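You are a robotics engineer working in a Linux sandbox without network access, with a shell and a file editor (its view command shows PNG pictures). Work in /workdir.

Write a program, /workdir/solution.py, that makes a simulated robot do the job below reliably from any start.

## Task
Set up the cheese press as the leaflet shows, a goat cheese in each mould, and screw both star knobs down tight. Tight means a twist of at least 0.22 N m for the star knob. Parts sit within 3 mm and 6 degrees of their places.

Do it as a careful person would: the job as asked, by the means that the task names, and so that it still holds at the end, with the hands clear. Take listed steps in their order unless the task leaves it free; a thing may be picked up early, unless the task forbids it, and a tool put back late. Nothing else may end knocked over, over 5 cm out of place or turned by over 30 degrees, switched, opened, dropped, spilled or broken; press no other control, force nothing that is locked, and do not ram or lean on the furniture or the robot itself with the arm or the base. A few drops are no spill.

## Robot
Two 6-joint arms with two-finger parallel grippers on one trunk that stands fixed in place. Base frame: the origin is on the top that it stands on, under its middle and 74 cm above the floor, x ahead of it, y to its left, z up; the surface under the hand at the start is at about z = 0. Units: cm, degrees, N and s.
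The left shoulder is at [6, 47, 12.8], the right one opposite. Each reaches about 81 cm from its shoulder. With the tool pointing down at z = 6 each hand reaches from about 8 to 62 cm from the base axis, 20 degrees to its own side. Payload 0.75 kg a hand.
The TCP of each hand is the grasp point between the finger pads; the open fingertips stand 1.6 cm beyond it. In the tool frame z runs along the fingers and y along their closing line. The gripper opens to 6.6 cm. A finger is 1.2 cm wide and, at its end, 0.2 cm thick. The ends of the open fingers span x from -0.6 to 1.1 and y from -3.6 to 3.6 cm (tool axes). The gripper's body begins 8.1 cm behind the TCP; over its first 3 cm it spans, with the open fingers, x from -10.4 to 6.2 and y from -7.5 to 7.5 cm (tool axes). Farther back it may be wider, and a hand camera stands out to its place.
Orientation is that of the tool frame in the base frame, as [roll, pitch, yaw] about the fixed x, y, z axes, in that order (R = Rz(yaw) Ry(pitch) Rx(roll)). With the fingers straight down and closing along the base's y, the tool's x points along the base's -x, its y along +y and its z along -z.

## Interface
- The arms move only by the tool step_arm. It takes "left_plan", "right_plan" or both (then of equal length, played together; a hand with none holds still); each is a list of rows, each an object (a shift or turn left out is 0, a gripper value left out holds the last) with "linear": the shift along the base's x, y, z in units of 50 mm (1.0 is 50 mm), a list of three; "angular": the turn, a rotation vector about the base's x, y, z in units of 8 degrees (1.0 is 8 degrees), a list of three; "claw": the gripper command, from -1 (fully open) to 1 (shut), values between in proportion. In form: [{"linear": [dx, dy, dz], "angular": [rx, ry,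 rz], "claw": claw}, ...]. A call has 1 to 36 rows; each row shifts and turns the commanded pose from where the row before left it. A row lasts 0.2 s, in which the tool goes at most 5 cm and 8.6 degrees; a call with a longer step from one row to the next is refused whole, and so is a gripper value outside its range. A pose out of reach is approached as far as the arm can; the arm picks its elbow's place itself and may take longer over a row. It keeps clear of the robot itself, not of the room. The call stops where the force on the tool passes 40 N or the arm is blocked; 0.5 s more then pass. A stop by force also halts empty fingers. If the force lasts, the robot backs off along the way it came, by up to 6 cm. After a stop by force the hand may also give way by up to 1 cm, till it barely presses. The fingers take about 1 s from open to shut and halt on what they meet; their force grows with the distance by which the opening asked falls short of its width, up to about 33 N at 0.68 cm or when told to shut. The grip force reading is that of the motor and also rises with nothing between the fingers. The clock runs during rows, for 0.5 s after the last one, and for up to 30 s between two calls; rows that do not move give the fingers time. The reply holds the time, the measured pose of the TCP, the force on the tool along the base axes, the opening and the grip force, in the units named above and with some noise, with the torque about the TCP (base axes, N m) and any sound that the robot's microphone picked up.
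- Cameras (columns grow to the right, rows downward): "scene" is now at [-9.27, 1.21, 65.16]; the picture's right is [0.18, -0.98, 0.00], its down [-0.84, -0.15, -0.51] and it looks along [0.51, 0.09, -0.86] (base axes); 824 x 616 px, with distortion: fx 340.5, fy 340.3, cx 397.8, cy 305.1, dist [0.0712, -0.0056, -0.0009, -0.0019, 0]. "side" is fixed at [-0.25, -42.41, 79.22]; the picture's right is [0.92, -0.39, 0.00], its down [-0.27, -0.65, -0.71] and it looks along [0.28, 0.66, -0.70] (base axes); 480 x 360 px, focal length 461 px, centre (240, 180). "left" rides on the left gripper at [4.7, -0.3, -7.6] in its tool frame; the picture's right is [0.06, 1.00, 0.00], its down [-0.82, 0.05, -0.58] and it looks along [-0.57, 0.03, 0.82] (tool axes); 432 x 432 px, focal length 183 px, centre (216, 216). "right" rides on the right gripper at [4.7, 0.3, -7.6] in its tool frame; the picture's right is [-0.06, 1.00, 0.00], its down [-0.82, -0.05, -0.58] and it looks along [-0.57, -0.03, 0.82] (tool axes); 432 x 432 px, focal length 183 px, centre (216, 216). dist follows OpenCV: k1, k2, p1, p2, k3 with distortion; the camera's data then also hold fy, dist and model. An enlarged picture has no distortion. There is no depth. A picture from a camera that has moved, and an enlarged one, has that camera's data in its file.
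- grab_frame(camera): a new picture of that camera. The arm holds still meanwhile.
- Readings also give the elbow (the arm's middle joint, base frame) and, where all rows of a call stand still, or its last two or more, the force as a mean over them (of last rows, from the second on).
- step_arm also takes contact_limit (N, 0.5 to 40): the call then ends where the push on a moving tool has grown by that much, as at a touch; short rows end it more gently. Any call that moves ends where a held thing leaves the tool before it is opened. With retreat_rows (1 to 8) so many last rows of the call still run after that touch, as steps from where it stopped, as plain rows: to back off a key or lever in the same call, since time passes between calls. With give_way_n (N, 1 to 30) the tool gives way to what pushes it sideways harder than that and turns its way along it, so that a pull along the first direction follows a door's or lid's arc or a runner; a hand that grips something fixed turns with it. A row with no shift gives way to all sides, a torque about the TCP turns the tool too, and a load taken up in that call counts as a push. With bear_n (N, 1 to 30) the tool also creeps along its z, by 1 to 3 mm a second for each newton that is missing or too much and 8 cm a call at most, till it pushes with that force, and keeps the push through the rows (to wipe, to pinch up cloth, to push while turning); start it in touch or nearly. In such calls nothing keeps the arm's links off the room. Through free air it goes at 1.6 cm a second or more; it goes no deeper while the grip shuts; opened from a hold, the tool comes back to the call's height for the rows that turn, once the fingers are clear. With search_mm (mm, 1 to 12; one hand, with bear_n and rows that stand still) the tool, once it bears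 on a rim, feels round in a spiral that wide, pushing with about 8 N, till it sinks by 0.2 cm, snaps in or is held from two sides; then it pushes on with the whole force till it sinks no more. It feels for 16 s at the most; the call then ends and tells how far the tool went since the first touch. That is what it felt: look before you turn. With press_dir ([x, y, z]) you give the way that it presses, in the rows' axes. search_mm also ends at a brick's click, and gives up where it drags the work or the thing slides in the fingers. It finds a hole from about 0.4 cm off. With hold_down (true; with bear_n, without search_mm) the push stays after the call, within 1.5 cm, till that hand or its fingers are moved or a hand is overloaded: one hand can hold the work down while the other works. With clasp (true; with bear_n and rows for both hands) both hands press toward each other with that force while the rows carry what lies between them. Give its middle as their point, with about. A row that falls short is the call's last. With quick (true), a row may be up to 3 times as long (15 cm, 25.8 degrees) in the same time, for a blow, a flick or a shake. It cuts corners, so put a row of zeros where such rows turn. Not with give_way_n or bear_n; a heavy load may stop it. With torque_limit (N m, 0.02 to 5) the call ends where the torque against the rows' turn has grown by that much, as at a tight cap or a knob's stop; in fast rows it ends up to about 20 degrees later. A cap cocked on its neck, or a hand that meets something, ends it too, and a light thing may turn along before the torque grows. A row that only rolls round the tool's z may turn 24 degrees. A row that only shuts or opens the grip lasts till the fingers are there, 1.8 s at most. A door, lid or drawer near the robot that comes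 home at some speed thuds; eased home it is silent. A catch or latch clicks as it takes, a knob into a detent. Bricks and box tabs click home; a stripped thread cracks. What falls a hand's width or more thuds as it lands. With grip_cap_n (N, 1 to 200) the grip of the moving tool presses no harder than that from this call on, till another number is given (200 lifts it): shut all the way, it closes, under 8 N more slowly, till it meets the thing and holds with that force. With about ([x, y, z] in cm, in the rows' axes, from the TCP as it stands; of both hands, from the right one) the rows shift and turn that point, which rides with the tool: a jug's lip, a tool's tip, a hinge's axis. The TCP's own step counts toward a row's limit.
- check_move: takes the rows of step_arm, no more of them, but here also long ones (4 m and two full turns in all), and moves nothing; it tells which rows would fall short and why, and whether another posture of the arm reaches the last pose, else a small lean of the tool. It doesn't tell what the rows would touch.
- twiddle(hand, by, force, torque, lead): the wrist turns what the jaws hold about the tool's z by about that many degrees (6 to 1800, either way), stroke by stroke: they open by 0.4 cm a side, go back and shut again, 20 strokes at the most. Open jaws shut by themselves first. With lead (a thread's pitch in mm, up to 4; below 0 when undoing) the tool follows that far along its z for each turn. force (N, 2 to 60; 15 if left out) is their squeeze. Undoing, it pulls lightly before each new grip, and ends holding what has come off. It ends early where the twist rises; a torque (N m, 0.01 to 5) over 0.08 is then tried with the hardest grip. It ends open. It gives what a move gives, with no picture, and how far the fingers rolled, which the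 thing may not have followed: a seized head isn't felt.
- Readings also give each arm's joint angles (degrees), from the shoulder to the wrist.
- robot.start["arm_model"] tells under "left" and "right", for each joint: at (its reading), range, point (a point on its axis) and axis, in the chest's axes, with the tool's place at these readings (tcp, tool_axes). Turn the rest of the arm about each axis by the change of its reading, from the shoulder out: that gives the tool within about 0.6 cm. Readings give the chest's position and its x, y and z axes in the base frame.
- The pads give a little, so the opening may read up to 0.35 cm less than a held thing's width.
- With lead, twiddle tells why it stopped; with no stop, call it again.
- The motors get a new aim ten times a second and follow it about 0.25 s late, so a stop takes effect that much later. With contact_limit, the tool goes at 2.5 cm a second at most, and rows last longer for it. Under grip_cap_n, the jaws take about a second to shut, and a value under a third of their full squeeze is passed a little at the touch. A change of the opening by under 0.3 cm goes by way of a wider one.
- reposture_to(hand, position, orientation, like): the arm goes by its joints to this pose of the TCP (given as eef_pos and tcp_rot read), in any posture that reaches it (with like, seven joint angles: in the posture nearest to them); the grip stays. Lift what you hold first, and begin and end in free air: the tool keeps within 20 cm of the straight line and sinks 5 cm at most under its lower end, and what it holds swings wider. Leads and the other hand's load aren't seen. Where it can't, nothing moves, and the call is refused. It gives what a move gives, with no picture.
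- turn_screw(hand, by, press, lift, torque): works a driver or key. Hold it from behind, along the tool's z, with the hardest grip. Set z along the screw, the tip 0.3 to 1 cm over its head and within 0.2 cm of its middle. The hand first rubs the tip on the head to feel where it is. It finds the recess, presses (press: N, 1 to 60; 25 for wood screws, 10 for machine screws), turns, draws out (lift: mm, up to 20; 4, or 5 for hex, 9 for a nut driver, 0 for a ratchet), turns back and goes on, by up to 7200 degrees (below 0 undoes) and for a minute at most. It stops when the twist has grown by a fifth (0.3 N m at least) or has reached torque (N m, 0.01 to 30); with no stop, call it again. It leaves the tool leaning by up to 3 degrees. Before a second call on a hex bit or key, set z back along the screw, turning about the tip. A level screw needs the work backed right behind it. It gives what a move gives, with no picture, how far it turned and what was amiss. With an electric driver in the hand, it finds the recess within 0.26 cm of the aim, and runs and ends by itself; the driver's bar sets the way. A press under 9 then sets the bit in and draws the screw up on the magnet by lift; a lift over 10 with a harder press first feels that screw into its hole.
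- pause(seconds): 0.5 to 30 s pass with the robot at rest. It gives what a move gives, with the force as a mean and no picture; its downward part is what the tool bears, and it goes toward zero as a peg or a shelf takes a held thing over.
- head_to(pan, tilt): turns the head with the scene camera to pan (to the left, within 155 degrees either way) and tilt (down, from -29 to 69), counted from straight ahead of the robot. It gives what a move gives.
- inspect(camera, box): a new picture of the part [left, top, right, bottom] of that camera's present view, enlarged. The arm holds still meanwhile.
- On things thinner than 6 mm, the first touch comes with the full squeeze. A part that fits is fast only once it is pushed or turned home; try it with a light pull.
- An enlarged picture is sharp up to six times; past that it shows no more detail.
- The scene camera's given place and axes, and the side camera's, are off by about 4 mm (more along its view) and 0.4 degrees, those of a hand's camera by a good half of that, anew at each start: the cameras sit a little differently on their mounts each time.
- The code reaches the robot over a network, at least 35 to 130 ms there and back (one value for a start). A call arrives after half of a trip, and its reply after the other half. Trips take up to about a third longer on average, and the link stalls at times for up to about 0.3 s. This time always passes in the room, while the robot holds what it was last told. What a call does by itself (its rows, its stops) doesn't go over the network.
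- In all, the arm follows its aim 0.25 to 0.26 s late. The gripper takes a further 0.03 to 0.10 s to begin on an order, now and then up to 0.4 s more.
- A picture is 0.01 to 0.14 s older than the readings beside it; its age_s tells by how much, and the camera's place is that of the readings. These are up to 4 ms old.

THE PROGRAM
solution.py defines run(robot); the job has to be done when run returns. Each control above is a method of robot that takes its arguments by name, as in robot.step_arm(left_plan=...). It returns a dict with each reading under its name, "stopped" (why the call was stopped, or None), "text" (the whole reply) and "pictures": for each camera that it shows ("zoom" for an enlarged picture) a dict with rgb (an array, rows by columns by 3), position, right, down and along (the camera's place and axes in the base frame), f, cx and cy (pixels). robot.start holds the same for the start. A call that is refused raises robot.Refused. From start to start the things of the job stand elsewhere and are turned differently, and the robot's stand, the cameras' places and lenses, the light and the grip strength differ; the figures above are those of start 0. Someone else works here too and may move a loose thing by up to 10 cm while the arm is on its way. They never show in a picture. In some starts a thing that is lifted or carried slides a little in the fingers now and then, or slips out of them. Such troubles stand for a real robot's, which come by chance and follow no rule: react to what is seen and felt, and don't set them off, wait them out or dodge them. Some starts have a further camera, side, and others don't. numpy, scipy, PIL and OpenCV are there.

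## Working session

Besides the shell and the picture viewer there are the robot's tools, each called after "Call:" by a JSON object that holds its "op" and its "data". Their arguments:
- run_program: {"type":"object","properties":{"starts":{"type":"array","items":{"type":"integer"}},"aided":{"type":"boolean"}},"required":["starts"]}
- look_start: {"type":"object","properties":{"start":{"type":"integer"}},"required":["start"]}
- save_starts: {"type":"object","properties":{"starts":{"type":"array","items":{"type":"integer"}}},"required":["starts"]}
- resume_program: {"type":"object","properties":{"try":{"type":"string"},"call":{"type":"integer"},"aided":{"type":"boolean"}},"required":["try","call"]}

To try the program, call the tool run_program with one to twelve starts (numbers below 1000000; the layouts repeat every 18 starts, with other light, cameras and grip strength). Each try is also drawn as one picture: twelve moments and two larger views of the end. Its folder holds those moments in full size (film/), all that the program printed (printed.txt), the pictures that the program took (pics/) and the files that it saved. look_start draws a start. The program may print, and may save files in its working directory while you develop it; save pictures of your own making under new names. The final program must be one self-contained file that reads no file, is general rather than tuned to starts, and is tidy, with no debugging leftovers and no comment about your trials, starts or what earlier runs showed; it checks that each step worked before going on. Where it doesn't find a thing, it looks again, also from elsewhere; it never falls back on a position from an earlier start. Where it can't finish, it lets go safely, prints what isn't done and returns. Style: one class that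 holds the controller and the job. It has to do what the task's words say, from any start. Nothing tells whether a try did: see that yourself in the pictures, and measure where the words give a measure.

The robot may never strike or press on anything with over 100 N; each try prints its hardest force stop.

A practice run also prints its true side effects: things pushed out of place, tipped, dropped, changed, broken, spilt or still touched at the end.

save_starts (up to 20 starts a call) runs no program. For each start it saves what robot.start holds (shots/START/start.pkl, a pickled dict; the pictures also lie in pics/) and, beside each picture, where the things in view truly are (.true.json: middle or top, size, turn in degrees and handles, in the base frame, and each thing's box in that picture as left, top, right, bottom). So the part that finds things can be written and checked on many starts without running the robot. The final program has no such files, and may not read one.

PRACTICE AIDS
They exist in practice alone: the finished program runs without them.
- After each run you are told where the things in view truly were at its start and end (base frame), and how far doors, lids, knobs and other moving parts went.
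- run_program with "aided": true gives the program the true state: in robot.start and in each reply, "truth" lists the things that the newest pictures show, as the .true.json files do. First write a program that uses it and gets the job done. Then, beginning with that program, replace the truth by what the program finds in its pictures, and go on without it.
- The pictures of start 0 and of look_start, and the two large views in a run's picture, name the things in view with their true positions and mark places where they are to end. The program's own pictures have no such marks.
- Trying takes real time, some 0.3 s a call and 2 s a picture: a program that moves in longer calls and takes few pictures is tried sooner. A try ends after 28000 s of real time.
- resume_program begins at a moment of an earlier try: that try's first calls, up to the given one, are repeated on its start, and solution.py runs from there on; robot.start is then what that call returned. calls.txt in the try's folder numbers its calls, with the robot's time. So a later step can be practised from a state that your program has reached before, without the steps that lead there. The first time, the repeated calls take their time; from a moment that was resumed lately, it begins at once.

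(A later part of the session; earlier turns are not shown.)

```bash
cd /workdir && cat src/a_vision.py
```

```text
"""Sets up the cheese press: plate, moulds, cheeses, followers, bar, collars, springs, collars and knobs.

The parts are found by fitting their outlines to the pictures. The same fits tell where each hand truly is
and how a part lies in the fingers. Lengths are in cm, angles in degrees; a pose is a 4 x 4 matrix.
"""
import itertools
from types import SimpleNamespace as Record

import cv2
import numpy as np
from scipy.linalg import block_diag
from scipy.spatial.transform import Rotation

# ---------------------------------------------------------------- poses


def pose(place=(0, 0, 0), turn=(0, 0, 0)):
    """The pose with this origin and rotation vector."""
    T = np.eye(4)
    T[:3, :3] = cv2.Rodrigues(np.radians(np.array(turn, float)))[0]
    T[:3, 3] = place
    return T


def inv(T):
    return np.linalg.inv(T)


def put(T, points):
    return np.asarray(points, float) @ T[:3, :3].T + T[:3, 3]


def shifted(T, step):
    return pose(step) @ T


def moved(T, step, about=None):
    """T after a shift step[:3] and a turn step[3:] about its own origin or a given point."""
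    about = T[:3, 3] if about is None else about
    return pose(about + step[:3], step[3:]) @ pose(-about) @ T


def gap(A, B):
    """The shift and turn that take A to B."""
    return np.r_[B[:3, 3] - A[:3, 3], Rotation.from_matrix(B[:3, :3] @ A[:3, :3].T).as_rotvec(degrees=True)]


def norm(v):
    return float(np.linalg.norm(v))


def yaw_of(T):
    return float(np.degrees(np.arctan2(T[1, 0], T[0, 0])))


def tilt_of(T):
    return float(np.degrees(np.arccos(np.clip(T[2, 2], -1, 1))))


def upright(T, place):
    """The pose at this place that stands upright and faces the way that T does."""
    return pose(place, (0, 0, yaw_of(T)))


def wrap(angle, period=360):
    return (angle + period / 2) % period - period / 2


# ---------------------------------------------------------------- the shapes of the parts


def prism(rim, z0, z1, bevel, **more):
    """An upright solid with this outline. Its edges are drawn a little inside where they are rounded."""
    along = np.roll(rim, -1, 0) - np.roll(rim, 1, 0)
    along /= np.linalg.norm(along, axis=1, keepdims=True)
    fields = dict(bore=0, sign=1, lines=True, feet=True, creases=True, solid=True, weight=1.0)
    return Record(rim=rim, out=along[:, ::-1] * [1, -1], z0=z0, z1=z1, inset=0.29 * bevel, **{**fields, **more})


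def disc(r, z0, z1, x=0.0, bevel=0.0, lobe=0.0, **more):
    a = np.linspace(0, 2 * np.pi, 72 if lobe else int(np.clip(24 * r, 24, 56)), endpoint=False)
    radius = r + lobe * np.cos(6 * a)
    rim = np.c_[x + radius * np.cos(a), radius * np.sin(a)]
    return prism(rim, z0, z1, bevel, **{'x': x, 'r': r, 'half': None, 'lines': not lobe, **more})


def block(hx, hy, z0, z1, x=0.0, bevel=0.0, **more):
    u = np.linspace(-1, 1, max(5, int(2.2 * hx)) + 2)[1:-1] * hx
    v = np.linspace(-1, 1, max(5, int(3.0 * hy)) + 2)[1:-1] * hy
    sides = [np.c_[u, 0 * u - hy], np.c_[0 * v + hx, v], np.c_[-u, 0 * u + hy], np.c_[0 * v - hx, -v]]
    solid = prism(np.vstack(sides) + [x, 0], z0, z1, bevel, x=x, r=None, half=(hx, hy), lines=False, **more)
    solid.out = np.vstack([np.tile(n, (len(s), 1)) for s, n in zip(sides, [(0, -1), (1, 0), (0, 1), (-1, 0)])])
    return solid


def ring(r, z, x=0.0, **more):
    """The rim of a hole or a face: an edge without a solid."""
    return disc(r, z, z, x, solid=False, lines=False, feet=False, **{'sign': 0, **more})


def flat(corners, z):
    """A chain of edges at the height z, drawn with its solid on the left."""
    sides = [np.linspace(a, b, int(3 * norm(np.subtract(b, a))) + 9)[1:-1] for a, b in zip(corners, corners[1:])]
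    chain = prism(np.vstack(sides), z, z, 0, x=0, r=None, solid=False, lines=False, feet=False)
    chain.out = np.vstack([np.tile((s[1] - s[0])[::-1] * [1, -1] / norm(s[1] - s[0]), (len(s), 1)) for s in sides])
    return chain


BASE_TOP, ROD_X, ROD_TOP, POCKET_X, OPEN = 2.35, 13.5, 18.6, 6.6, 6.6
STAIRS = [*range(13), 14, 16, 19, 23, 28]
SHAPES = {
    'base': [block(16, 5.5, 0, BASE_TOP, bevel=0.28, creases=False)]
    + [disc(0.385, 3.0, 16.2, s * ROD_X, sign=0, feet=False, creases=False, weight=0.3) for s in (-1, 1)]
    + [disc(0.385, 16.2, ROD_TOP - 0.1, s * ROD_X, sign=0, feet=False, creases=False) for s in (-1, 1)],
    'plate': [block(11, 3.1, 0, 1.08)] + [ring(2.66, 1.08, k * POCKET_X) for k in (-1, 0, 1)]
    + [block(0.25, 1.4, 1.0, 3.0, s * 10.75, bevel=0.1, feet=False, weight=0.0) for s in (-1, 1)],
    'mould': [disc(2.6, 0, 5.6, bore=2.4, sign=0, bevel=0.05, creases=False), ring(2.37, 5.6, sign=1)],
    'cheese': [disc(2.15, 0, 3.8, bevel=0.2, sign=0)],
    'follower': [disc(2.25, 0, 0.75, bevel=0.15, creases=False), disc(0.85, 0.75, 4, bevel=0.1, feet=False, sign=0, weight=0.4)],
    'bar': [block(15.5, 1.7, 0, 1.56)] + [ring(0.46, 1.56, s * ROD_X, weight=1.6) for s in (-1, 1)],
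    'collar': [disc(1.39, 0, 0.75, bevel=0.05, creases=False), ring(0.45, 0.75)],
    'spring': [disc(0.88, 0, 3.5, bevel=0.15, creases=False), ring(0.58, 3.4)],
    'knob': [disc(1.75, 1.35, 2.22, lobe=0.19, bevel=0.1, creases=False), disc(0.8, 0, 1.3, weight=0.0)],
    'board': [block(12.5, 4.28, 0, 1.12, bevel=0.3, creases=False)],
    'turret': [disc(11, 0, 2.5, weight=0.0), disc(6.5, 2.5, 16, weight=0.0)],
    'trunk': [disc(5, 0, 4, weight=0.0), disc(2.5, 4, 13, weight=0.0)],
    'leaflet': [block(10, 22, 0, z1, 9.7 + 0.5 * z0, weight=0.0) for z0, z1 in zip(STAIRS, STAIRS[1:])],
    'sheet': [flat([(12, 21), (0, 21), (0, -21), (12, -21)], 0)],
    'fingers': [flat([(1.25, 0.35), (0.85, 1.55), (-0.2, 1.55), (-0.9, -3.1)], s * OPEN / 2) for s in (-1, 1)],
}
# The mix of log red, green and blue in which a part stands out, and the contrast that makes a clear edge.
TINTS = {
    'base': ((1, -0.6, -0.4), 0.10), 'bar': ((1, -0.6, -0.4), 0.10), 'plate': ((-1, 0.8, 0.2), 0.25),
    'mould': ((-0.3, -0.4, -0.3), 0.12), 'cheese': ((1, 0.3, -1), 0.2), 'follower': ((0.4, 0.6, -1), 0.3),
    'collar': ((-0.4, -0.4, -0.2), 0.2), 'knob': ((-0.4, -0.4, -0.2), 0.2), 'spring': ((1, -1, 0), 0.3),
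    'board': ((-1, 0, 1), 0.3), 'sheet': ((-0.3, 0.3, 0.7), 0.1), 'fingers': ((-0.4, -0.4, -0.2), 0.3),
}
LONG, REVERSIBLE = ('plate', 'bar'), ('cheese', 'bar', 'collar', 'spring')
SYMMETRY = {'base': 180, 'plate': 180, 'bar': 180, 'board': 180, 'knob': 60}


def new_part(kind, T, state='loose'):
    """A part is loose where it stands on the table or the board, and stray where it lies in any other way."""
    return Record(kind=kind, T=T, state=state, score=0.0, shown=0.0, checked=False)


def height(kind):
    return max(s.z1 for s in SHAPES[kind])


def middle_of(part):
    return put(part.T, (0, 0, height(part.kind) / 2))


def overturned(part):
    """The pose of a part with its foot and top exchanged."""
    return part.T @ pose((0, 0, height(part.kind)), (180, 0, 0))


def rims(solid):
    return np.vstack([np.c_[solid.rim, np.full(len(solid.rim), z)] for z in (solid.z0, solid.z1)])


def edges_of(part, eye):
    """Points on the edges that face the eye: place, tangent, outward direction, sign and weight of each."""
    eye = put(inv(part.T), eye)
    rows = []

    def add(points, tangent, out, sign, weight, keep):
        n = len(points)
        rows.append(np.c_[points, np.broadcast_to(tangent, (n, 3)), np.broadcast_to(out, (n, 3)),
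                          np.broadcast_to(sign, n), np.broadcast_to(weight, n)][keep])

    for s in SHAPES[part.kind]:
        if not s.weight:
            continue
        n = len(s.rim)
        facing = ((eye[:2] - s.rim) * s.out).sum(1) > 0
        tangent = np.c_[-s.out[:, 1], s.out[:, 0], np.zeros(n)]
        for z, up in ((s.z1, 1), (s.z0, -1))[:1 + s.feet]:
            face = (eye[2] - z) * up > 0
            points = np.c_[s.rim - s.inset * s.out, np.full(n, z - up * s.inset)]
            if not s.solid:
                add(points, tangent, np.c_[s.out, np.zeros(n)], s.sign, s.weight, np.full(n, face or not s.r))
                continue
            out = np.c_[s.out, np.full(n, up)]
            add(points, tangent, out, s.sign, s.weight, facing != face)
            add(points, tangent, out, 0, 0.4 * s.weight, facing & face & s.creases)
        way = eye[:2] - (s.x, 0)
        if s.lines and norm(way) > 1.05 * s.r:
            z = np.linspace(s.z0, s.z1, int(np.clip(5 * (s.z1 - s.z0), 3, 14)) + 2)[1:-1]
            for side in (-1, 1):
                a = np.arctan2(way[1], way[0]) + side * np.arccos(s.r / norm(way))
                out = np.array([np.cos(a), np.sin(a), 0])
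                add(np.outer(z, (0, 0, 1)) + s.r * out + (s.x, 0, 0), (0, 0, 1), out, s.sign, s.weight, z == z)
    E = np.vstack(rows)
    R = part.T[:3, :3]
    return np.c_[put(part.T, E[:, :3]), E[:, 3:6] @ R.T, E[:, 6:9] @ R.T, E[:, 9:]]


def hides(part, points, eye, margin):
    """Which of the points the part, grown by the margin, hides from the eye."""
    back = inv(part.T)
    P = put(back, points)
    D = put(back, eye) - P
    D[np.abs(D) < 1e-6] = 1e-6
    hidden = np.zeros(len(P), bool)
    for s in SHAPES[part.kind]:
        if not s.solid:
            continue
        Q = P - (s.x, 0, 0)
        slack = margin - s.inset
        spans = [(2, s.z0 - min(slack, 0), s.z1 + min(slack, 0))]
        if s.half:
            spans += [(k, -s.half[k] - slack, s.half[k] + slack) for k in (0, 1)]
        t0, t1 = np.zeros(len(P)), np.ones(len(P))
        for k, low, high in spans:
            a, b = (low - Q[:, k]) / D[:, k], (high - Q[:, k]) / D[:, k]
            t0, t1 = np.maximum(t0, np.minimum(a, b)), np.minimum(t1, np.maximum(a, b))
        hit = t0 < t1
        if s.r:
            def off(t):
                return np.hypot(Q[:, 0] + t * D[:, 0], Q[:, 1] + t * D[:, 1])
            nearest = -(Q[:, :2] * D[:, :2]).sum(1) / (D[:, :2] ** 2).sum(1)
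            hit &= (off(np.clip(nearest, t0, t1)) < s.r + slack) & (np.maximum(off(t0), off(t1)) > s.bore - slack)
        hidden |= hit
    return hidden


# ---------------------------------------------------------------- pictures


def new_view(picture):
    """A picture with its camera; the pose's axes are the picture's right, its down and the line of sight."""
    u, _, vt = np.linalg.svd(np.array([picture['right'], picture['down'], picture['along']], float).T)
    T = pose(picture['position'])
    T[:3, :3] = u @ vt
    rgb = cv2.GaussianBlur(np.asarray(picture['rgb'], np.float32), (0, 0), 0.8)
    return Record(T=T, f=picture['f'], centre=np.array([picture['cx'], picture['cy']]) - 0.5, rgb=rgb,
                  log=np.log(rgb + 12), free=np.ones(rgb.shape[:2], np.uint8))


def project(view, points):
    q = (np.asarray(points, float) - view.T[:3, 3]) @ view.T[:3, :3]
    return q[..., :2] / np.maximum(q[..., 2:], 0.1) * view.f + view.centre


def on_level(view, pixels, z):
    """Where the lines of sight of these pixels meet the height z."""
    pixels = np.asarray(pixels, float)
    rays = np.concatenate([(pixels - view.centre) / view.f, np.ones(pixels.shape[:-1] + (1,))], -1) @ view.T[:3, :3].T
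    return view.T[:3, 3] + rays * ((z - view.T[2, 3]) / np.minimum(rays[..., 2:], -1e-3))


def sample(image, pixels):
    """The image's values at a two-dimensional array of places."""
    pixels = np.clip(pixels, -9, 9999).astype(np.float32)
    return cv2.remap(image, pixels[..., 0], pixels[..., 1], cv2.INTER_LINEAR, borderMode=cv2.BORDER_REPLICATE)


def in_view(view, pixels, border=3):
    h, w = view.free.shape
    u, v = np.rint(np.clip(pixels, -9, 9999)).astype(int).T
    inside = (u >= border) & (u < w - border) & (v >= border) & (v < h - border)
    return (inside & (view.free[np.clip(v, 0, h - 1), np.clip(u, 0, w - 1)] > 0)).T


def outline(view, part, others=()):
    """The edge points of a part that the view shows, with their pixels and outward normals in the picture."""
    eye = view.T[:3, 3]
    E = edges_of(part, eye)
    E = E[in_view(view, project(view, E[:, :3])) & ((E[:, :3] - eye) @ view.T[:3, 2] > 1)]
    for other in others:
        if len(E):
            E = E[~hides(other, E[:, :3], eye, -0.04 if other is part else 0.12)]
    P = E[:, :3]
    uv = project(view, P)
    along = project(view, P + 0.01 * E[:, 3:6]) - uv
    n = along[:, ::-1] * [1, -1] / (np.linalg.norm(along, axis=1, keepdims=True) + 1e-9)
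    n *= np.where(((project(view, P + 0.01 * E[:, 6:9]) - uv) * n).sum(1) < 0, -1, 1)[:, None]
    return Record(P=P, uv=uv, n=n, sign=E[:, 9], weight=E[:, 10])


def contrast(view, kind, line, at, width):
    """How clear an edge there is at each of the places tried for each point of the outline: up to 1."""
    mix, clear = TINTS[kind]
    step = sample(view.log, at - width * line.n[:, None]) - sample(view.log, at + width * line.n[:, None])
    signed = np.clip(step @ np.float32(mix) / clear, -0.5, 1)
    step = np.abs(step)
    any_way = np.minimum(np.maximum(np.maximum(step[..., 0], step[..., 1]), step[..., 2]) / 0.16, 1) * 1.3 - 0.3
    return np.where(line.sign[:, None] > 0, signed, any_way) * in_view(view, at, 0)


def search(views, parts, others, reach, about, budget=500, leads=1):
    """The common motion of the parts, within reach in each of six ways, that lays them best on the views' edges.

    It goes from coarse to fine, follows so many leads, and gives the motion as a pose and the outlines' match there.
    """
    lines = [(view, p.kind, outline(view, p, others)) for view in views for p in parts]
    stride = 1 + sum(len(line.P) for *_, line in lines) // 300
    lines = [(view, kind, Record(**{k: v[::stride] for k, v in vars(line).items()}))
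             for view, kind, line in lines if len(line.P) > 3]
    length = max(sum(line.weight.sum() for *_, line in lines), 12)
    ways = np.flatnonzero(reach)

    def refine(motion, reach, leads):
        nudged = [moved(motion, 0.01 * np.eye(6)[k], about) for k in ways]
        flows = []
        for view, _, line in lines:
            line.uv = project(view, put(motion, line.P))
            flows.append(np.stack([project(view, put(T, line.P)) - line.uv for T in nudged], 1) * 100)
        pace = np.sqrt(np.median((np.vstack(flows) ** 2).sum(2), 0)) + 1e-6
        width = 1.3
        while np.prod(2 * np.ceil(reach * pace / width) + 1) > budget:
            width *= 1.15
        axes = [np.linspace(-r, r, 2 * int(np.ceil(r * p / width)) + 1) for r, p in zip(reach, pace)]
        steps = np.stack(np.meshgrid(*axes), -1).reshape(-1, len(ways))
        total = sum(line.weight @ contrast(view, kind, line, line.uv[:, None] + steps @ flow, max(1.5, 0.8 * width))
                    for (view, kind, line), flow in zip(lines, flows)) / length
        doubts, results = 0.02 * ((steps / reach) ** 2).sum(1), []
        for _ in range(leads if width > 1.6 else 1):
            k = (total - doubts).argmax()
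            result = moved(motion, steps[k] @ np.eye(6)[ways], about), float(total[k])
            if width > 1.6:
                result = refine(result[0], np.minimum(0.7 * reach, 1.4 * width / pace), 1)
            results.append((result[1] - doubts[k], result))
            doubts[(np.abs(steps - steps[k]) * pace < 1.6 * width).all(1)] = 9
        return max(results, key=lambda pair: pair[0])[1]
    return refine(np.eye(4), np.array(reach, float)[ways], leads) if lines else (np.eye(4), 0.0)


def nearest_edges(view, kind, line, reach):
    """For each point of the outline, how far along its normal the picture's edge lies, and how clear it is."""
    s = np.arange(-reach - 1.5, reach + 1.6, 0.5)
    at = line.uv[:, None] + s[:, None] * line.n[:, None]
    side = (line.n[:, ::-1] * [1, -1])[:, None]
    profile = (sample(view.rgb, at - side) + sample(view.rgb, at) + sample(view.rgb, at + side)) / 3
    slope = np.linalg.norm(profile[:, 3:-1] - profile[:, 1:-3], axis=2)
    log = np.log(profile + 12)
    step = log[:, :-6] - log[:, 6:]
    mix, clear = TINTS[kind]
    clarity = np.where(line.sign[:, None] > 0, step @ np.float32(mix) / clear, np.abs(step).max(2) / 0.12)
    a, b, c = slope[:, :-2], slope[:, 1:-1], slope[:, 2:]
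    merit = (b >= a) & (b >= c) & (clarity > 0.3)
    merit = merit * np.sqrt(b * np.clip(clarity, 0, 1.5)) * np.exp(-0.7 * (s[3:-3] / reach) ** 2)
    pick = np.arange(len(merit)), merit.argmax(1)
    a, b, c = a[pick], b[pick], c[pick]
    offset = s[3:-3][pick[1]] + np.clip(0.25 * (a - c) / np.minimum(a - 2 * b + c, -1e-3), -0.5, 0.5)
    return offset, np.clip(clarity[pick], 0, 1) * (merit[pick] > 0)


def spread(shift, turn):
    """The covariance of a pose with these standard deviations, each given for all three axes or for each one."""
    return np.diag(np.r_[np.broadcast_to(shift, 3), np.broadcast_to(turn, 3)].astype(float) ** 2)


FIXED = spread(0, 0)


def on_table(kind, shift):
    """The covariance of a part that stands on a level surface."""
    return spread((shift, shift, 0), (0, 0, (kind in SYMMETRY) * shift * (30 if kind == 'knob' else 5)))


def fit(views, parts, others=(), camera=FIXED, reaches=(4, 2.5, 2), off=()):
    """Moves parts, and the views' common camera, till the outlines lie on the pictures' edges.

    parts holds pairs of a part and its covariance; off tells how far the camera, and then each part, already is from
    where it was expected. Each part gets a score: the share of its outline that was found. The new covariance of
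    the camera and of each part is returned.
    """
    doubt = block_diag(camera, *(doubt for _, doubt in parts))
    free = np.diag(doubt) > 0
    prior = inv(doubt[np.ix_(free, free)])
    total = np.r_[off, np.zeros(len(free) - len(off))]
    for reach in reaches:
        A, residuals, sigmas, weights, owners, shown = [], [], [], [], [], []
        for view, (k, (part, _)) in itertools.product(views, enumerate(parts)):
            eye, R = view.T[:3, 3], view.T[:3, :3]
            line = outline(view, part, others)
            part.score = part.shown = 0.0
            if not len(line.P):
                continue
            offset, clarity = nearest_edges(view, part.kind, line, reach)
            q = (line.P - eye) @ R
            scale = view.f / q[:, 2]
            g = np.c_[line.n, -(line.n * q[:, :2]).sum(1) / q[:, 2]] * scale[:, None] @ R.T
            rows = np.zeros((len(g), len(free)))
            rows[:, :6] = -np.c_[g, np.radians(np.cross(line.P - eye, g))]
            rows[:, 6 * k + 6:6 * k + 12] = np.c_[g, np.radians(np.cross(line.P - part.T[:3, 3], g))]
            A.append(rows[:, free])
            residuals.append(offset)
            sigmas.append(np.hypot(0.35, 0.012 * scale))
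            weights.append(line.weight * clarity)
            shown.append(line.weight)
            owners.append(np.full(len(g), k))
        if not A:
            break
        A, (r, sigma, weight, owner, shown) = np.vstack(A), map(np.concatenate, (residuals, sigmas, weights, owners, shown))
        step = np.zeros(len(free))
        for softness in np.linspace(reach / 2, 0, 6) if free.any() else ():
            w = weight / (1 + ((r - A @ step[free]) / (1.3 * sigma + softness)) ** 2) ** 2 / (2 * sigma) ** 2
            doubt[np.ix_(free, free)] = left = inv((A.T * w) @ A + prior)
            step[free] = left @ (A.T @ (w * r) - prior @ total[free])
        total += step
        for view in views:
            view.T = moved(view.T, step[:6])
        found = np.minimum(2 * weight, shown) * (np.abs(r - A @ step[free]) < 0.3 + 1.5 * sigma)
        for k, (part, _) in enumerate(parts):
            part.T = moved(part.T, step[6 * k + 6:6 * k + 12])
            part.shown = float(shown[owner == k].sum())
            part.score = float(found[owner == k].sum() / max(part.shown, 12))
    return [doubt[k:k + 6, k:k + 6] for k in range(0, len(doubt), 6)]


def share_found(parts):
    """The share of these parts' outlines that their last fit found."""
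    return sum(p.score * p.shown for p in parts) / max(sum(p.shown for p in parts), 12)


def settle_on(views, part, others, reach, turn=0.0):
    """Slides and turns a standing part to where the views show it; gives the match of its outline."""
    turn = 30 if part.kind == 'knob' else turn * (part.kind in SYMMETRY)
    motion, match = search(views, [part], others, (reach, reach, 0, 0, 0, turn), part.T[:3, 3], 1500 if turn else 500)
    part.T = motion @ part.T
    return match


def fit_freely(views, part, others, reach):
    """Moves and tilts a part that may lie in any way to where the views show it."""
    turns = np.array((4, 4, 3)) if part.kind in LONG else 12 * (np.abs(part.T[:3, 2]) < 0.8)
    for ways in ((reach, reach, reach, 0, 0, 3 * (part.kind in LONG)), (0.3, 0.3, 0, *turns)):
        part.T = search(views, [part], others, ways, middle_of(part), 1500, 2)[0] @ part.T
    if part.kind == 'knob':
        spins = [new_part('knob', part.T @ pose(turn=(0, 0, a))) for a in range(0, 60, 10)]
        fit(views, [(spin, FIXED) for spin in spins], [p for p in others if p is not part], reaches=(2,))
        part.T = max(spins, key=lambda spin: spin.score).T
    fit(views, [(part, spread(0.3, turns.max() / 3))], others, reaches=(5, 4, 3, 2))
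```

```bash
cd /workdir && cat src/b_arm.py
```

```text
# ---------------------------------------------------------------- the arms

JOINTS = [0, 1, 3, 4, 5, 6]
# How far an arm may differ from its readings: the joints' zeros, the sag of three joints, the arm's place and lean,
# and last a shift and turn of the tool that hold only near its present pose.
ARM_SPREAD = np.r_[[2.0, 2.0, 2.5, 3.5, 3.5, 3.5], [0.7, 1.5, 0.7], [0.5, 0.5, 0.4, 0.3, 0.3], [0.17] * 3, [0.35] * 3]


def new_arm(name, model, chest):
    axes = np.array(model['axis'], float)[JOINTS]
    tool = pose(model['tcp'])
    tool[:3, :3] = Rotation.from_matrix(np.array(model['tool_axes']).T).as_matrix()
    points = np.array(model['point'], float)[JOINTS]
    limits = np.array(model['range'], float)[JOINTS] + (3, -3)
    limits[[2, 4], 0] = 26, 18
    return Record(name=name, axes=axes / np.linalg.norm(axes, axis=1, keepdims=True), points=points, chest=pose(chest),
                  tool=tool, at=np.array(model['at'], float)[JOINTS], limits=limits, shoulder=points[1] + chest,
                  wrist=put(inv(tool), points[4]), errors=np.zeros(len(ARM_SPREAD)),
                  doubt=np.diag(ARM_SPREAD ** 2), seen=tool, lead=np.zeros(6), mount=None, calibrated=False,
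                  shut=False, held=None, grip=None)


def chain(arm, q):
    """The tool's pose as it is read at these joint angles, and each joint's axis and place."""
    T, axes, points = arm.chest, [], []
    for axis, point, angle in zip(arm.axes, arm.points, q - arm.at):
        axes.append(T[:3, :3] @ axis)
        points.append(T[:3, :3] @ point + T[:3, 3])
        step = pose(turn=axis * angle)
        step[:3, 3] = point - step[:3, :3] @ point
        T = T @ step
    return T @ arm.tool, np.array(axes), np.array(points)


def loads(arm, q):
    """How heavily the arm's weight bears on each joint."""
    T, axes, points = chain(arm, q)
    levers = np.array([points[0], points[2] + points[4] - points[1], points[4], T[:3, 3], T[:3, 3], points[5]]) - points
    return (levers[:, 0] * axes[:, 1] - levers[:, 1] * axes[:, 0]) / 30


def true_pose(arm, q=None, errors=None):
    """Where the tool truly is, now or at these joint readings."""
    q, e = arm.q if q is None else q, arm.errors if errors is None else errors
    T, _, points = chain(arm, q + e[:6] + loads(arm, q) * (0, e[6], e[7], 0, e[8], 0))
    return moved(moved(T, np.r_[e[9:14], 0], points[0]), e[14:])


def expect(arm, mount):
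    """The pose of a thing that rides on the tool, how it depends on the arm's errors, and its covariance."""
    tool = true_pose(arm)
    fade = np.r_[np.ones(14), np.full(6, 0.95 * np.exp(-norm(gap(arm.seen, tool) / np.repeat((20, 90), 3))))]
    arm.doubt = arm.doubt * np.outer(fade, fade) + np.diag(ARM_SPREAD ** 2 * (1.0001 - fade ** 2))
    arm.errors = arm.errors * fade
    arm.seen, T = tool, true_pose(arm) @ mount
    H = np.stack([gap(T, true_pose(arm, errors=arm.errors + 0.01 * e) @ mount) * 100 for e in np.eye(len(fade))], 1)
    return Record(T=T, H=H, doubt=H @ arm.doubt @ H.T, mount=mount)


def learn(arm, expected, seen, doubt):
    """Updates the arm's errors from the pose in which such a thing was seen, and the covariance that is left."""
    gain = arm.doubt @ expected.H.T @ inv(expected.doubt)
    arm.errors = arm.errors + gain @ gap(expected.T, seen)
    arm.doubt = arm.doubt - gain @ (expected.doubt - doubt) @ gain.T
    arm.seen = seen @ inv(expected.mount)
    for _ in range(2):
        arm.errors[14:] += gap(true_pose(arm), arm.seen)


def joints_for(arm, goal, q, as_read=False):
    """The joint readings, near q, that bring the tool to the goal; None where it is out of reach."""
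    q = np.array(q, float)
    for _ in range(14):
        T, axes, points = chain(arm, q)
        miss = gap(T if as_read else true_pose(arm, q), goal)
        if norm(miss[:3]) < 0.003 and norm(miss[3:]) < 0.015:
            return q
        J = np.c_[np.radians(np.cross(axes, T[:3, 3] - points)), axes].T
        step = np.linalg.solve(J.T @ J + 1e-5 * np.eye(6), J.T @ miss)
        q = q + step * min(1, 30 / np.abs(step).max())
        if not as_read:
            q = np.clip(q, *arm.limits.T)
    return None


def facing_down(place, yaw):
    return pose(place, (0, 0, yaw)) @ pose(turn=(0, 180, 0))


def posture_for(arm, goal):
    """A first guess at the joint angles for a pose with the fingers pointing down."""
    way = put(goal, arm.wrist) - arm.shoulder
    heading = np.degrees(np.arctan2(way[1], way[0]))
    return np.array([heading * arm.axes[0, 2], 10, 80, 0, 90, wrap(yaw_of(goal) - heading - 180) * -arm.axes[0, 2]])


def posture_at(arm, goal):
    """The joint readings for a pose with the fingers pointing more or less down; None where it is out of reach."""
    return joints_for(arm, goal, posture_for(arm, goal))


def straight_yaw(arm, place):
    """The yaw of a part at this place that the hand faces with its wrist not rolled."""
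    way = place - arm.shoulder
    yaw = np.degrees(np.arctan2(way[1], way[0]))
    q = posture_at(arm, facing_down(place + (0, 0, 4), yaw))
    return yaw if q is None else yaw + q[5] * arm.axes[0, 2]


def strain(arm, tool, rise):
    """How awkward a pose is: for the stretch that it takes above it, the wrist's roll and the arm's own turret."""
    wrist = put(tool, arm.wrist) - arm.shoulder
    stretch, roll = norm(wrist + (0, 0, rise)), abs(posture_for(arm, tool)[5])
    tip = norm((tool[:3, 3] - arm.shoulder)[:2])
    room = min(tip - 12.4, 0.63 * tip + 0.37 * norm(wrist[:2]) - 13.7) - 0.07 * min(roll, 60)
    return (max(stretch - 52, 0) / 4) ** 2 + 99 * (stretch > 60) + (roll / 110) ** 4 + 3 * max(1.5 - room, 0) ** 2


def play_of(arm, q):
    """By how much each joint trails its command through friction, and how far the arm's weight takes it beyond."""
    lever = norm((chain(arm, q)[0][:3, 3] - arm.shoulder)[:2])
    return np.array([0.12, 0.017 * lever, 0.4, 0.09, 0.15, 0.07]), loads(arm, q) * (0, 0.5, 0.43, 1.25, 1.15, 0)


def forearm(arm, q):
    """Points along the underside of the forearm."""
    points = chain(arm, q)[2]
    return (np.linspace(points[4], points[2], 12)[:8, None] + [(-2, 0, -3), (2, 0, -3), (0, -2, -3), (0, 2, -3)]).reshape(-1, 3)


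# ---------------------------------------------------------------- the hand and the room that it needs

TIP, PAD_X = 1.55, 0.3
# Cross-sections of a finger in the tool frame: z, least and greatest x, thickness.
FINGER = np.array([(-7.4, -2.3, 2.9, 2.6), (-5.5, -2.3, 2.9, 2.6), (-3.4, -1.2, 2.7, 1.9), (-1.0, -0.7, 1.7, 1.1),
                   (TIP, -0.25, 0.9, 0.22)])


def slab(x0, x1, y, front, back):
    """Points on the front and back of a box in the tool frame."""
    return [(u, v, z) for z, pitch in ((front, 1), (back, 2.5)) for u in np.linspace(x0, x1, int((x1 - x0) / pitch) + 2)
            for v in np.linspace(-y, y, int(2 * y / pitch) + 2)]


BODY = np.array(slab(-3.3, 3.3, 3.9, -7.4, -11) + slab(-2.45, 2.45, 7.4, -7.4, -11) + slab(3.4, 6.3, 0.99, -6.6, -9)
                + slab(-11.2, -3.3, 2.45, -9.3, -15) + slab(-2.9, 2.9, 2.9, -15, -20))


def finger_points(opening, side, z):
    x0, x1, thick = (np.interp(z, FINGER[:, 0], column) for column in FINGER[:, 1:].T)
    return np.vstack([np.c_[x, side * (opening / 2 + y), z] for x in (x0, (x0 + x1) / 2, x1) for y in (0 * thick, thick)])


def hand_points(opening):
    z = np.linspace(FINGER[0, 0], TIP, 12)
    return np.vstack([BODY, finger_points(opening, -1, z), finger_points(opening, 1, z)])


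def mask_hand(view, opening):
    """Marks what the fingers and their rail cover in a view whose world is the tool's frame."""
    rail = np.array([(-6, y, z) for z in (-5.6, -7.3) for y in (-15, 15)])
    cover(view, [rail] + [finger_points(opening, side, FINGER[1:, 0]) for side in (-1, 1)])


def mask_arm(view, arm):
    """Marks what an arm covers."""
    joints, cube = chain(arm, arm.q)[2][[1, 2, 4]], np.array(list(itertools.product((-3, 3), repeat=3)))
    links = [np.vstack([a + cube, b + cube]) for a, b in zip(joints, joints[1:])]
    cover(view, links + [put(true_pose(arm), hand_points(arm.opening))])


def clearances(points, parts):
    """For each solid of the parts and each set of points, how far they are apart. Height above counts threefold."""
    rows = [np.full(len(points), np.inf)]
    for part in parts:
        gaps, tops = beside(part, points)
        room = np.hypot(np.maximum(gaps, 0), 3 * np.maximum(points[..., 2] - tops[:, None, None], 0)).min(2)
        rows.append(room.min(0) if part.kind == 'leaflet' else room)
    return np.vstack(rows)


def lifts(points, parts, margin):
    """By how much each set of points has to rise to pass over the table and the parts."""
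    need = 1.0 - points[..., 2]
    for part in parts:
        gaps, tops = beside(part, points)
        need = np.maximum(need, np.where(gaps < margin, tops[:, None, None] + 1.4 - points[..., 2], 0).max(0))
    return np.maximum(need.max(1), 0)


def arch(heights):
    """The lowest curve without dips that lies over these heights."""
    n = len(heights)
    curve = np.array(heights, float)
    for i in range(n):
        for j in range(i + 2, n):
            curve[i:j + 1] = np.maximum(curve[i:j + 1], np.linspace(heights[i], heights[j], j - i + 1))
    return curve


# For each kind: its width between the pads, and the heights above its foot of the fingertips and of the pinch.
GRIPS = {'plate': (6.2, 0.5, 0.8), 'mould': (5.2, 3.2, 4.1), 'cheese': (4.3, 2.3, 3.0), 'follower': (1.7, 1.9, 2.8),
         'bar': (3.4, 0.25, 0.9), 'collar': (2.8, 0.12, 0.45), 'spring': (1.8, 1.6, 2.4), 'knob': (3.8, 1.0, 1.8)}
SQUEEZE = dict(plate=25, mould=14, cheese=5, follower=20, bar=33, collar=20, spring=14, knob=33)
# The tilt from which a part safely falls upright.
RIGHTS_FROM = dict(plate=0, mould=22, cheese=25, follower=35, bar=0, collar=40, spring=12, knob=8)


def fingertips(tool, kind):
    """The corners of the fingertips of a hand that is shut on a part."""
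    return put(tool, [(x, y * GRIPS[kind][0] / 2, TIP) for x in FINGER[-1, 1:3] for y in (-1, 1)])


def gape_for(kind):
    return min(GRIPS[kind][0] + (0.9 if kind == 'bar' else 1.4), OPEN)


def grip_of(kind, lean, side=0):
    """The tool's pose in the frame of a part that it holds, leaning about the closing line and sideways."""
    _, tips, pinch = GRIPS[kind]
    pad = 0 if kind == 'knob' else PAD_X + 0.4 * (lean > 0)
    T = pose((0, 0, pinch), (side, 0, 0)) @ pose(turn=(0, 180 + lean, 0)) @ pose((-pad, 0, pinch - tips - TIP))
    return shifted(T, (0, 0, tips - fingertips(T, kind)[:, 2].min()))


def waist_grip(kind, lean):
    """A slanting grip across the middle of a round part, with which the hand can stand it up."""
    waist = GRIPS[kind][2] if kind in ('follower', 'knob') else height(kind) / 2
    return pose((0, 0, waist), (0, 180 + lean, 0)) @ pose((-PAD_X, 0, min(GRIPS[kind][0] / 4, 0.9) - TIP))


def grips_for(kind, on_table, lying):
    """The grips that suit a part, each with a cost."""
    leans = {'knob': (0, -10, -20) if on_table else (0,), 'bar': (0, -8, -16, -24, -32)}.get(kind, (0, -10, -20, -30, 15, 22))
    sides = (0, -5, 5, -9, 9) if kind == 'bar' else (0,)
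    grips = [((lean / 15) ** 2 + (side / 10) ** 2, grip_of(kind, lean, side)) for lean in leans for side in sides]
    if lying and on_table and kind not in LONG:
        grips += [(2, waist_grip(kind, way * lean)) for way in (-1, 1) for lean in (42, 50, 58, 66, 78)]
    return grips


def tipped(kind, grip):
    """The pose in which a part is set on the table: on its edge, where the hand would else lean too far."""
    lean = np.degrees(np.arctan2(-grip[0, 2], -grip[2, 2]))
    over = np.clip(lean - np.clip(lean, -32, 32), -RIGHTS_FROM[kind], RIGHTS_FROM[kind])
    part = new_part(kind, pose(turn=(0, -over, 0)))
    return shifted(part.T, (0, 0, -lowest(part)))


def askew(grip):
    """Whether a held part lies off the axis that the wrist rolls about."""
    return norm(grip[:2, 3]) > 0.3 or tilt_of(grip) < 174
```

```bash
cd /workdir && cat src/a2_find.py && cat src/z_dev.py
```

```text
# ---------------------------------------------------------------- finding parts anywhere on the table

CELL = 0.25
TABLE = np.stack(np.meshgrid(np.arange(0, 64, CELL), np.arange(-38, 62, CELL), [0], indexing='ij'), -1)[:, :, 0]
# Colours against the table's, in log units: brightness, red over green, yellow over blue.
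HUE_AXES = np.float32([(1 / 6, 1 / 6, 1 / 6), (1, -1, 0), (0.5, 0.5, -1)])
HUES = {'table': (0, 0, 0), 'wood': (-0.12, 0.16, 0.24), 'teal': (-0.15, -0.5, -0.43), 'grey': (-0.33, -0.07, -0.15),
        'cream': (0.18, -0.05, 0.05), 'yellow': (-0.1, 0.11, 0.55), 'red': (-0.33, 0.54, 0.16),
        'blue': (-0.18, -0.29, -0.49)}
# For each kind, in the order of search: its colour, and the height at which that fills its footprint.
LOOKS = {'base': ('wood', BASE_TOP), 'plate': ('teal', 1), 'bar': ('wood', 1.2), 'board': ('blue', 1),
         'mould': ('grey', 5.6), 'cheese': ('cream', 3.8), 'follower': ('yellow', 0.75), 'spring': ('red', 1.8),
         'knob': ('grey', 1.9), 'collar': ('grey', 0.5)}
# The colours that a pale part may also show, with the light on its side.
PALE = {'mould': ('cream', 'table'), 'cheese': ('table',)}
# The tilts in which a lost part of each kind is looked for.
TILTS = {'mould': (0, 22, 45, 68, 90, 115, 180), 'cheese': (0, 22, 45, 68, 90), 'follower': (0, 25, 50, 85, 113, 150),
         'spring': (0, 35, 65, 90), 'collar': (0, 25, 55, 90), 'knob': (0, 25, 50, 90, 150, 180)}


def beside(part, points):
    """For each solid of a part and each point, the level distance between them, and the solids' tops."""
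    gaps, tops = [], []
    for s in SHAPES[part.kind]:
        if not s.solid:
            continue
        corners = put(part.T, rims(s))
        tops.append(corners[:, 2].max())
        if s.r and abs(part.T[2, 2]) > 0.999:
            gaps.append(np.linalg.norm(points[..., :2] - corners[:, :2].mean(0), axis=-1) - s.r)
            continue
        x, y = part.T[:2, 2 if s.r else 0]
        axes = np.array([(x, -y), (y, x)]) / np.hypot(x, y)
        Q, corners = points[..., :2] @ axes, corners[:, :2] @ axes
        gaps.append(np.linalg.norm(Q - np.clip(Q, corners.min(0), corners.max(0)), axis=-1))
    return np.array(gaps), np.array(tops)


def part_points(kind):
    return np.vstack([rims(s)[::1 if s.half else 3] * (k, k, 1) for s in SHAPES[kind] if s.solid for k in (0.5, 1)])


def lowest(part):
    return put(part.T, part_points(part.kind))[:, 2].min()


def overlaps(a, b):
    """Whether two parts would fill the same space."""
    for p, q in ((a, b), (b, a)):
        points = put(p.T, rims(SHAPES[p.kind][0]) * (0.8, 0.8, 1))
        gaps, tops = beside(q, points)
        if ((gaps < 0.01) & (tops[:, None] > points[:, 2].min() + 0.3)).any() and lowest(q) < points[:, 2].max() - 0.3:
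            return True
    return False


def stand(part, others):
    """Sets a part on the board where it is over it, else on the table."""
    raised = any(o.kind == 'board' and beside(o, part.T[:3, 3])[0][0] < 0.01 for o in others)
    part.T[2, 3] = raised * height('board')


def silhouette(view, clouds, grow=0):
    """The pixels that lie between the points of any of these clouds."""
    inside = np.zeros_like(view.free)
    for points in clouds:
        points = points[(points - view.T[:3, 3]) @ view.T[:3, 2] > 1]
        if len(points):
            hull = cv2.convexHull(np.clip(project(view, points), -9000, 9000).astype(np.int32))
            cv2.fillConvexPoly(inside, hull, 1)
            cv2.polylines(inside, [hull], True, 1, 1 + 2 * int(grow))
    return inside > 0


def clouds_of(parts):
    return [put(p.T, rims(s)) for p in parts for s in SHAPES[p.kind] if s.solid]


def cover(view, clouds):
    """Marks what lies between the points of each cloud as hidden."""
    view.free[silhouette(view, clouds, 1 + view.f / 160)] = 0


def read_colours(view, known):
    """Notes how likely each pixel of a view is to show each colour; the bare table is the measure."""
    hues = cv2.resize(view.log, None, fx=0.5, fy=0.5, interpolation=cv2.INTER_AREA) @ HUE_AXES.T
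    pixels = project(view, TABLE[::3, ::3])
    shown = in_view(view, pixels, 0) & (sample(np.float32(silhouette(view, clouds_of(known), 3)), pixels) == 0)
    if shown.sum() > 100:
        hues -= np.median(sample(hues, pixels / 2)[shown], 0)
        seen = sample(hues, pixels / 2)[shown]
        bare = (np.abs(seen) < (0.2, 0.05, 0.06)).all(1)
        a, b, c = np.linalg.lstsq(np.c_[pixels[shown] / 2, np.ones(len(seen))][bare], seen[bare, 0], rcond=None)[0]
        v, u = np.indices(hues.shape[:2])
        hues[..., 0] -= a * u + b * v + c
    votes = {name: 1 / (((hues - np.float32(hue)) ** 2).sum(2) + 0.002) ** 2 for name, hue in HUES.items()}
    total = sum(votes.values())
    view.colours = {name: vote / total for name, vote in votes.items()}


def colour_map(view, *names):
    return cv2.resize(sum(view.colours[name] for name in names), view.free.shape[::-1])


def stencil(kind, yaw):
    """Weights that sum a map over the kind's footprint, less a band around it."""
    solid = SHAPES[kind][0]
    n = int(np.abs(solid.rim).max() * 1.1 / CELL) + 6
    grid = np.stack(np.meshgrid(*[np.arange(-n, n + 1) * CELL] * 2, indexing='ij'), -1) @ pose(turn=(0, 0, yaw))[:2, :2]
    outside = (np.abs(grid) - solid.half).max(2) if solid.half else np.linalg.norm(grid, axis=2) - solid.r
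    inner, band = outside < -0.1, (outside > 0.3) & (outside < 1.1)
    return np.float32(inner / inner.sum() - 0.7 * band / band.sum())


def candidates(views, maps, kind, foot):
    """The likeliest places for upright parts of this kind, with how well the views' maps fit there."""
    share, count = np.zeros((2,) + TABLE.shape[:2], np.float32)
    for view, likeness in zip(views, maps):
        pixels = project(view, TABLE + (0, 0, foot + LOOKS[kind][1]))
        shown = in_view(view, pixels, 0)
        share += shown * sample(likeness, pixels)
        count += shown
    share /= np.maximum(count, 1)
    yaws = np.arange(0, 180, 4) if SHAPES[kind][0].half else [0]
    sums = np.stack([cv2.filter2D(share, -1, stencil(kind, yaw), borderType=cv2.BORDER_CONSTANT) for yaw in yaws])
    best = sums.max(0)
    for _ in range(3 if len(yaws) > 1 else 14):
        cell = np.unravel_index(best.argmax(), best.shape)
        if best[cell] < 0.12:
            return
        yield new_part(kind, pose(TABLE[cell] + (0, 0, foot), (0, 0, yaws[sums[:, cell[0], cell[1]].argmax()]))), best[cell]
        best[np.linalg.norm(TABLE - TABLE[cell], axis=2) < 2.5] = 0


def find_parts(views, wanted, known, least=0.6):
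    """Up to the wanted number of each kind that stand on the table or the board, apart from the known parts."""
    found = []
    for view in views:
        read_colours(view, known)
    for kind in filter(wanted.get, LOOKS):
        around, tried = known + found, []
        maps = [colour_map(view, LOOKS[kind][0]) for view in views]
        feet = (height('board'), 0) if kind == 'cheese' else (0,)
        for part, colour in (pair for foot in feet for pair in candidates(views, maps, kind, foot)):
            sure = [p for merit, p in tried if merit > 0.78]
            if len(sure) >= wanted[kind]:
                break
            if any(overlaps(part, other) for other in around + sure):
                continue
            for _ in feet:
                stand(part, around)
                match = settle_on(views, part, around + [part], 0.9, 4)
            if match > 0.4 and not any(overlaps(part, other) for other in around + sure):
                fit(views, [(part, on_table(kind, 0.3))], around + [part], reaches=(4, 2.5))
                tried.append((0.6 * part.score + 0.25 * match + 0.15 * colour, part))
        for merit, part in sorted(tried, key=lambda pair: -pair[0]):
            room = sum(p.kind == kind for p in found) < wanted[kind] and not any(overlaps(part, p) for p in found)
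            if room and merit > least - 0.15 * (kind == 'board'):
                found.append(part)
    return found


def find_leaflet(views):
    """The sheet that leans behind the parts."""
    sheet = new_part('sheet', pose((53, 14, 0), (0, -62, 0)))
    sheet.T = search(views, [sheet], [], (8, 12, 0, 0, 0, 3), sheet.T[:3, 3], 6000, 5)[0] @ sheet.T
    fit(views, [(sheet, spread((0.5, 0.5, 0), (0, 2, 1)))], reaches=(7, 5, 3))
    return sheet


def odd_colour(view, kind, known):
    """How likely each pixel is to show the kind's colour where no known part of that colour is."""
    colour = LOOKS[kind][0]
    return colour_map(view, colour) * ~silhouette(view, clouds_of(p for p in known if LOOKS[p.kind][0] == colour), 3)


def clues(view, kind, known):
    """The pixels around which the view has the kind's colour, or edges, that the known parts don't account for."""
    edges = np.hypot(*(cv2.Sobel(view.log, -1, *way) / 8 for way in ((1, 0), (0, 1)))).max(2)
    alike = [p for p in known if LOOKS[p.kind][0] in (LOOKS[kind][0], *PALE.get(kind, ()))]
    colour = odd_colour(view, kind, known)
    if kind in PALE:
        colour += colour_map(view, *PALE[kind]) * silhouette(view, clouds_of(known)) * ~silhouette(view, clouds_of(alike), 3)
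    edges = 3 * np.clip(edges / 0.02 - 0.5, 0, 1) * ~silhouette(view, clouds_of(known), 4)
    size = SHAPES[kind][0].r * view.f / (1.15 * view.T[2, 3])
    shown, pixels = view.free * silhouette(view, [TABLE[::8, ::8].reshape(-1, 3)]), []
    for clue in (colour, colour + edges):
        clue = cv2.GaussianBlur(np.float32(clue * shown), (0, 0), 0.7 * size)
        for _ in range(3):
            for u, v in pixels:
                cv2.circle(clue, (int(u), int(v)), int(1.3 * size), 0, -1)
            if clue.max() > 0.15:
                pixels.append(np.array(np.unravel_index(clue.argmax(), clue.shape)[::-1]))
    return pixels


def feet_at(view, pixel, kind, known):
    """The heights of the surfaces on which a part that is seen at this pixel may lie."""
    levels = np.arange(0, 13, 0.4)
    places = np.array([on_level(view, pixel, z + height(kind) / 2) for z in levels])
    under = [np.where(gaps < 1, tops[:, None], 0) for gaps, tops in (beside(p, places) for p in known)]
    under = np.vstack([0 * levels] + under)
    near = np.abs(under - levels) < 0.3
    feet = []
    for z in np.unique(under[near]):
        if not feet or z > feet[-1] + 1.5:
            feet.append(z)
    return feet


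def guesses(view, kind, known):
    """Poses in which a lost part may lie, each with the reach of a search around it."""
    if kind in LONG:
        colour = odd_colour(view, kind, known)
        for foot in (0.5, 2.8, 5.6, 11):
            for part, _ in candidates([view], [colour], kind, foot):
                for tilt in itertools.product((-20, 0, 20), (-14, -7, 0, 7, 14), [0]):
                    yield part.T @ pose(turn=tilt), (1.5, 1.5, 0, 0, 0, 4)
        return
    for pixel in clues(view, kind, known):
        for foot, tilt in itertools.product(feet_at(view, pixel, kind, known), TILTS[kind]):
            for way in np.linspace(0, 360, int(15 * np.sin(np.radians(tilt))) + 1, endpoint=False):
                part = new_part(kind, pose(turn=(0, 0, way)) @ pose(turn=(0, tilt, 0)))
                middle = middle_of(part)
                yield shifted(part.T, on_level(view, pixel, foot + middle[2] - lowest(part)) - middle), (1.6, 1.6, 0, 0, 0, 0)


def find_stray(views, kind, known, more=()):
    """The best sighting of a part that may lie anywhere and in any way, also at the further poses given, and its merit."""
    best = None, 0
    for view in views:
        read_colours(view, known)
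        colour, tried = colour_map(view, LOOKS[kind][0], *PALE.get(kind, ())), []
        twins = silhouette(view, clouds_of(p for p in known if p.kind == kind and p.state != 'set'), 2)
        for T, reach in [(T, (0.3, 0.3, 0, 0, 0, 0)) for T in more] + list(guesses(view, kind, known)):
            part = new_part(kind, T, 'stray')
            around = [p for p in known if beside(p, T[:3, 3])[0].min() < 14] + [part]
            motion, match = search([view], [part], around, reach, middle_of(part), 250)
            part.T = motion @ T
            tried.append((match, part, around))
        for match, part, around in sorted(tried, key=lambda trial: -trial[0])[:16]:
            fit_freely([view], part, around, 0.4)
            face = silhouette(view, clouds_of([part])) & (view.free > 0)
            merit = 0.6 * part.score + 0.15 * match + 0.25 * min(2 * colour[face].sum() / max(face.sum(), 1), 1)
            if merit > best[1] and lowest(part) > -1 and twins[face].sum() < 0.7 * face.sum():
                best = part, merit
    return best


# ---- development only
import pickle, glob, os, traceback, time
LOG = open('log.txt', 'w')
_print = print


def print(*a, **k):
    _print(*a, file=LOG, flush=True)


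np.set_printoptions(precision=2, suppress=True, linewidth=200)


class Counter:
    def __init__(self, robot):
        self._r, self.n, self.last, self.start, self.Refused = robot, 0, robot.start, robot.start, robot.Refused
        self.truth = {}

    def __getattr__(self, name):
        f = getattr(self._r, name)

        def call(**kw):
            self.n += 1
            r = f(**kw)
            if 'clock' in r:
                self.last = r
            if name in ('twiddle',) or r.get('stopped') or 'ound' in r.get('text', ''):
                print('     <%d %s: %s>' % (self.n, name, ' | '.join(l for l in r['text'].split('\n') if not l.startswith(('left_', 'right_', 'chest', 'head', 'clock', 'left j', 'right j')))))
            if r.get('truth'):
                self.truth = r['truth']
            return r
        return call


def _log(self, *a):
    print('%4d %4.0f' % (self.robot.n, self.robot.last['clock']), *a, flush=True)


def _draw(self, views, parts):
    os.makedirs('ov', exist_ok=True)
    ims = []
    for view in views:
        im = np.clip((view.rgb / 255) ** 0.8 * 255, 0, 255).astype(np.uint8)
        im[view.free == 0] = im[view.free == 0] * 0.75
        for p in parts:
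            l = outline(view, p, parts)
            if len(l.P):
                off, cl = nearest_edges(view, p.kind, l, 2)
                for (u, v), o, c in zip(l.uv, off, cl):
                    cv2.circle(im, (int(u * 16), int(v * 16)), 10, (0, 255, 0) if c > 0 and abs(o) < .9 else (255, 0, 255), -1, cv2.LINE_AA, 4)
        ims.append(im)
    k = 0
    while os.path.exists('ov/%04d_%d.jpg' % (self.robot.n, k)):
        k += 1
    cv2.imwrite('ov/%04d_%d.jpg' % (self.robot.n, k), np.hstack(ims)[..., ::-1], [1, 90])
    pickle.dump(dict(views=[dict(T=v.T, f=v.f, centre=v.centre) for v in views], parts=[(p.kind, p.T, p.state) for p in parts], clock=self.robot.last['clock'], truth=self.robot.truth,
                     arms=[dict(vars(a)) for a in self.arms]), open('ov/%04d_%d.pkl' % (self.robot.n, k), 'wb'))


def _key(r):
    return '%.1f_%.2f_%.2f' % (r['clock'], r['left_eef_pos'][0], r['right_eef_pos'][0])


def _checkpoint(self, tag):
    self.note(self.robot.pause(seconds=0.5))
    os.makedirs('ck', exist_ok=True)
    pickle.dump((self.robot.n, self.robot.last['clock'], self.robot.last['left_eef_pos'] + self.robot.last['right_eef_pos'], {k: v for k, v in vars(self).items() if k not in ('robot', 'head')}, self.head and (self.head.T, self.head.f, self.head.centre, self.head.free.shape)), open('ck/%04d.pkl' % self.robot.n, 'wb'))
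    self.log('======== checkpoint', tag)
    if tag == STOP_AT:
        raise SystemExit


def _record(self, arm, *a):
    with open('plays.pkl', 'ab') as f:
        pickle.dump((self.robot.n, arm.name, *a, arm.q, play_of(arm, arm.q), arm.held and arm.held.kind, self.robot.last[arm.name + '_contact_force']), f)


def _trouble(self, way):
    pass


CheesePress.record, CheesePress.trouble = _record, _trouble
CheesePress.log, CheesePress.draw, CheesePress.checkpoint = _log, _draw, _checkpoint


def run(robot):
    robot = Counter(robot)
    job = CheesePress(robot)
    try:
        if robot.start['clock'] > 0:
            here = np.array(robot.start['left_eef_pos'] + robot.start['right_eef_pos'])
            cks = [pickle.load(open(f, 'rb')) for f in sorted(glob.glob('/workdir/runs/*/ck/*.pkl'))]
            n, _, _, state, head = min((c for c in cks if len(c) == 5), key=lambda c: abs(c[1] - robot.start['clock']) * .1 + np.abs(here - c[2]).sum())
            vars(job).update(state)
            job.head = Record(T=head[0], f=head[1], centre=head[2], free=np.ones(head[3], np.uint8))
            robot.n = n
            job.note(robot.start)
        job.work()
    except SystemExit:
        pass
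    except Exception:
        print(traceback.format_exc())
    print('END', robot.n, robot.last['clock'])
```

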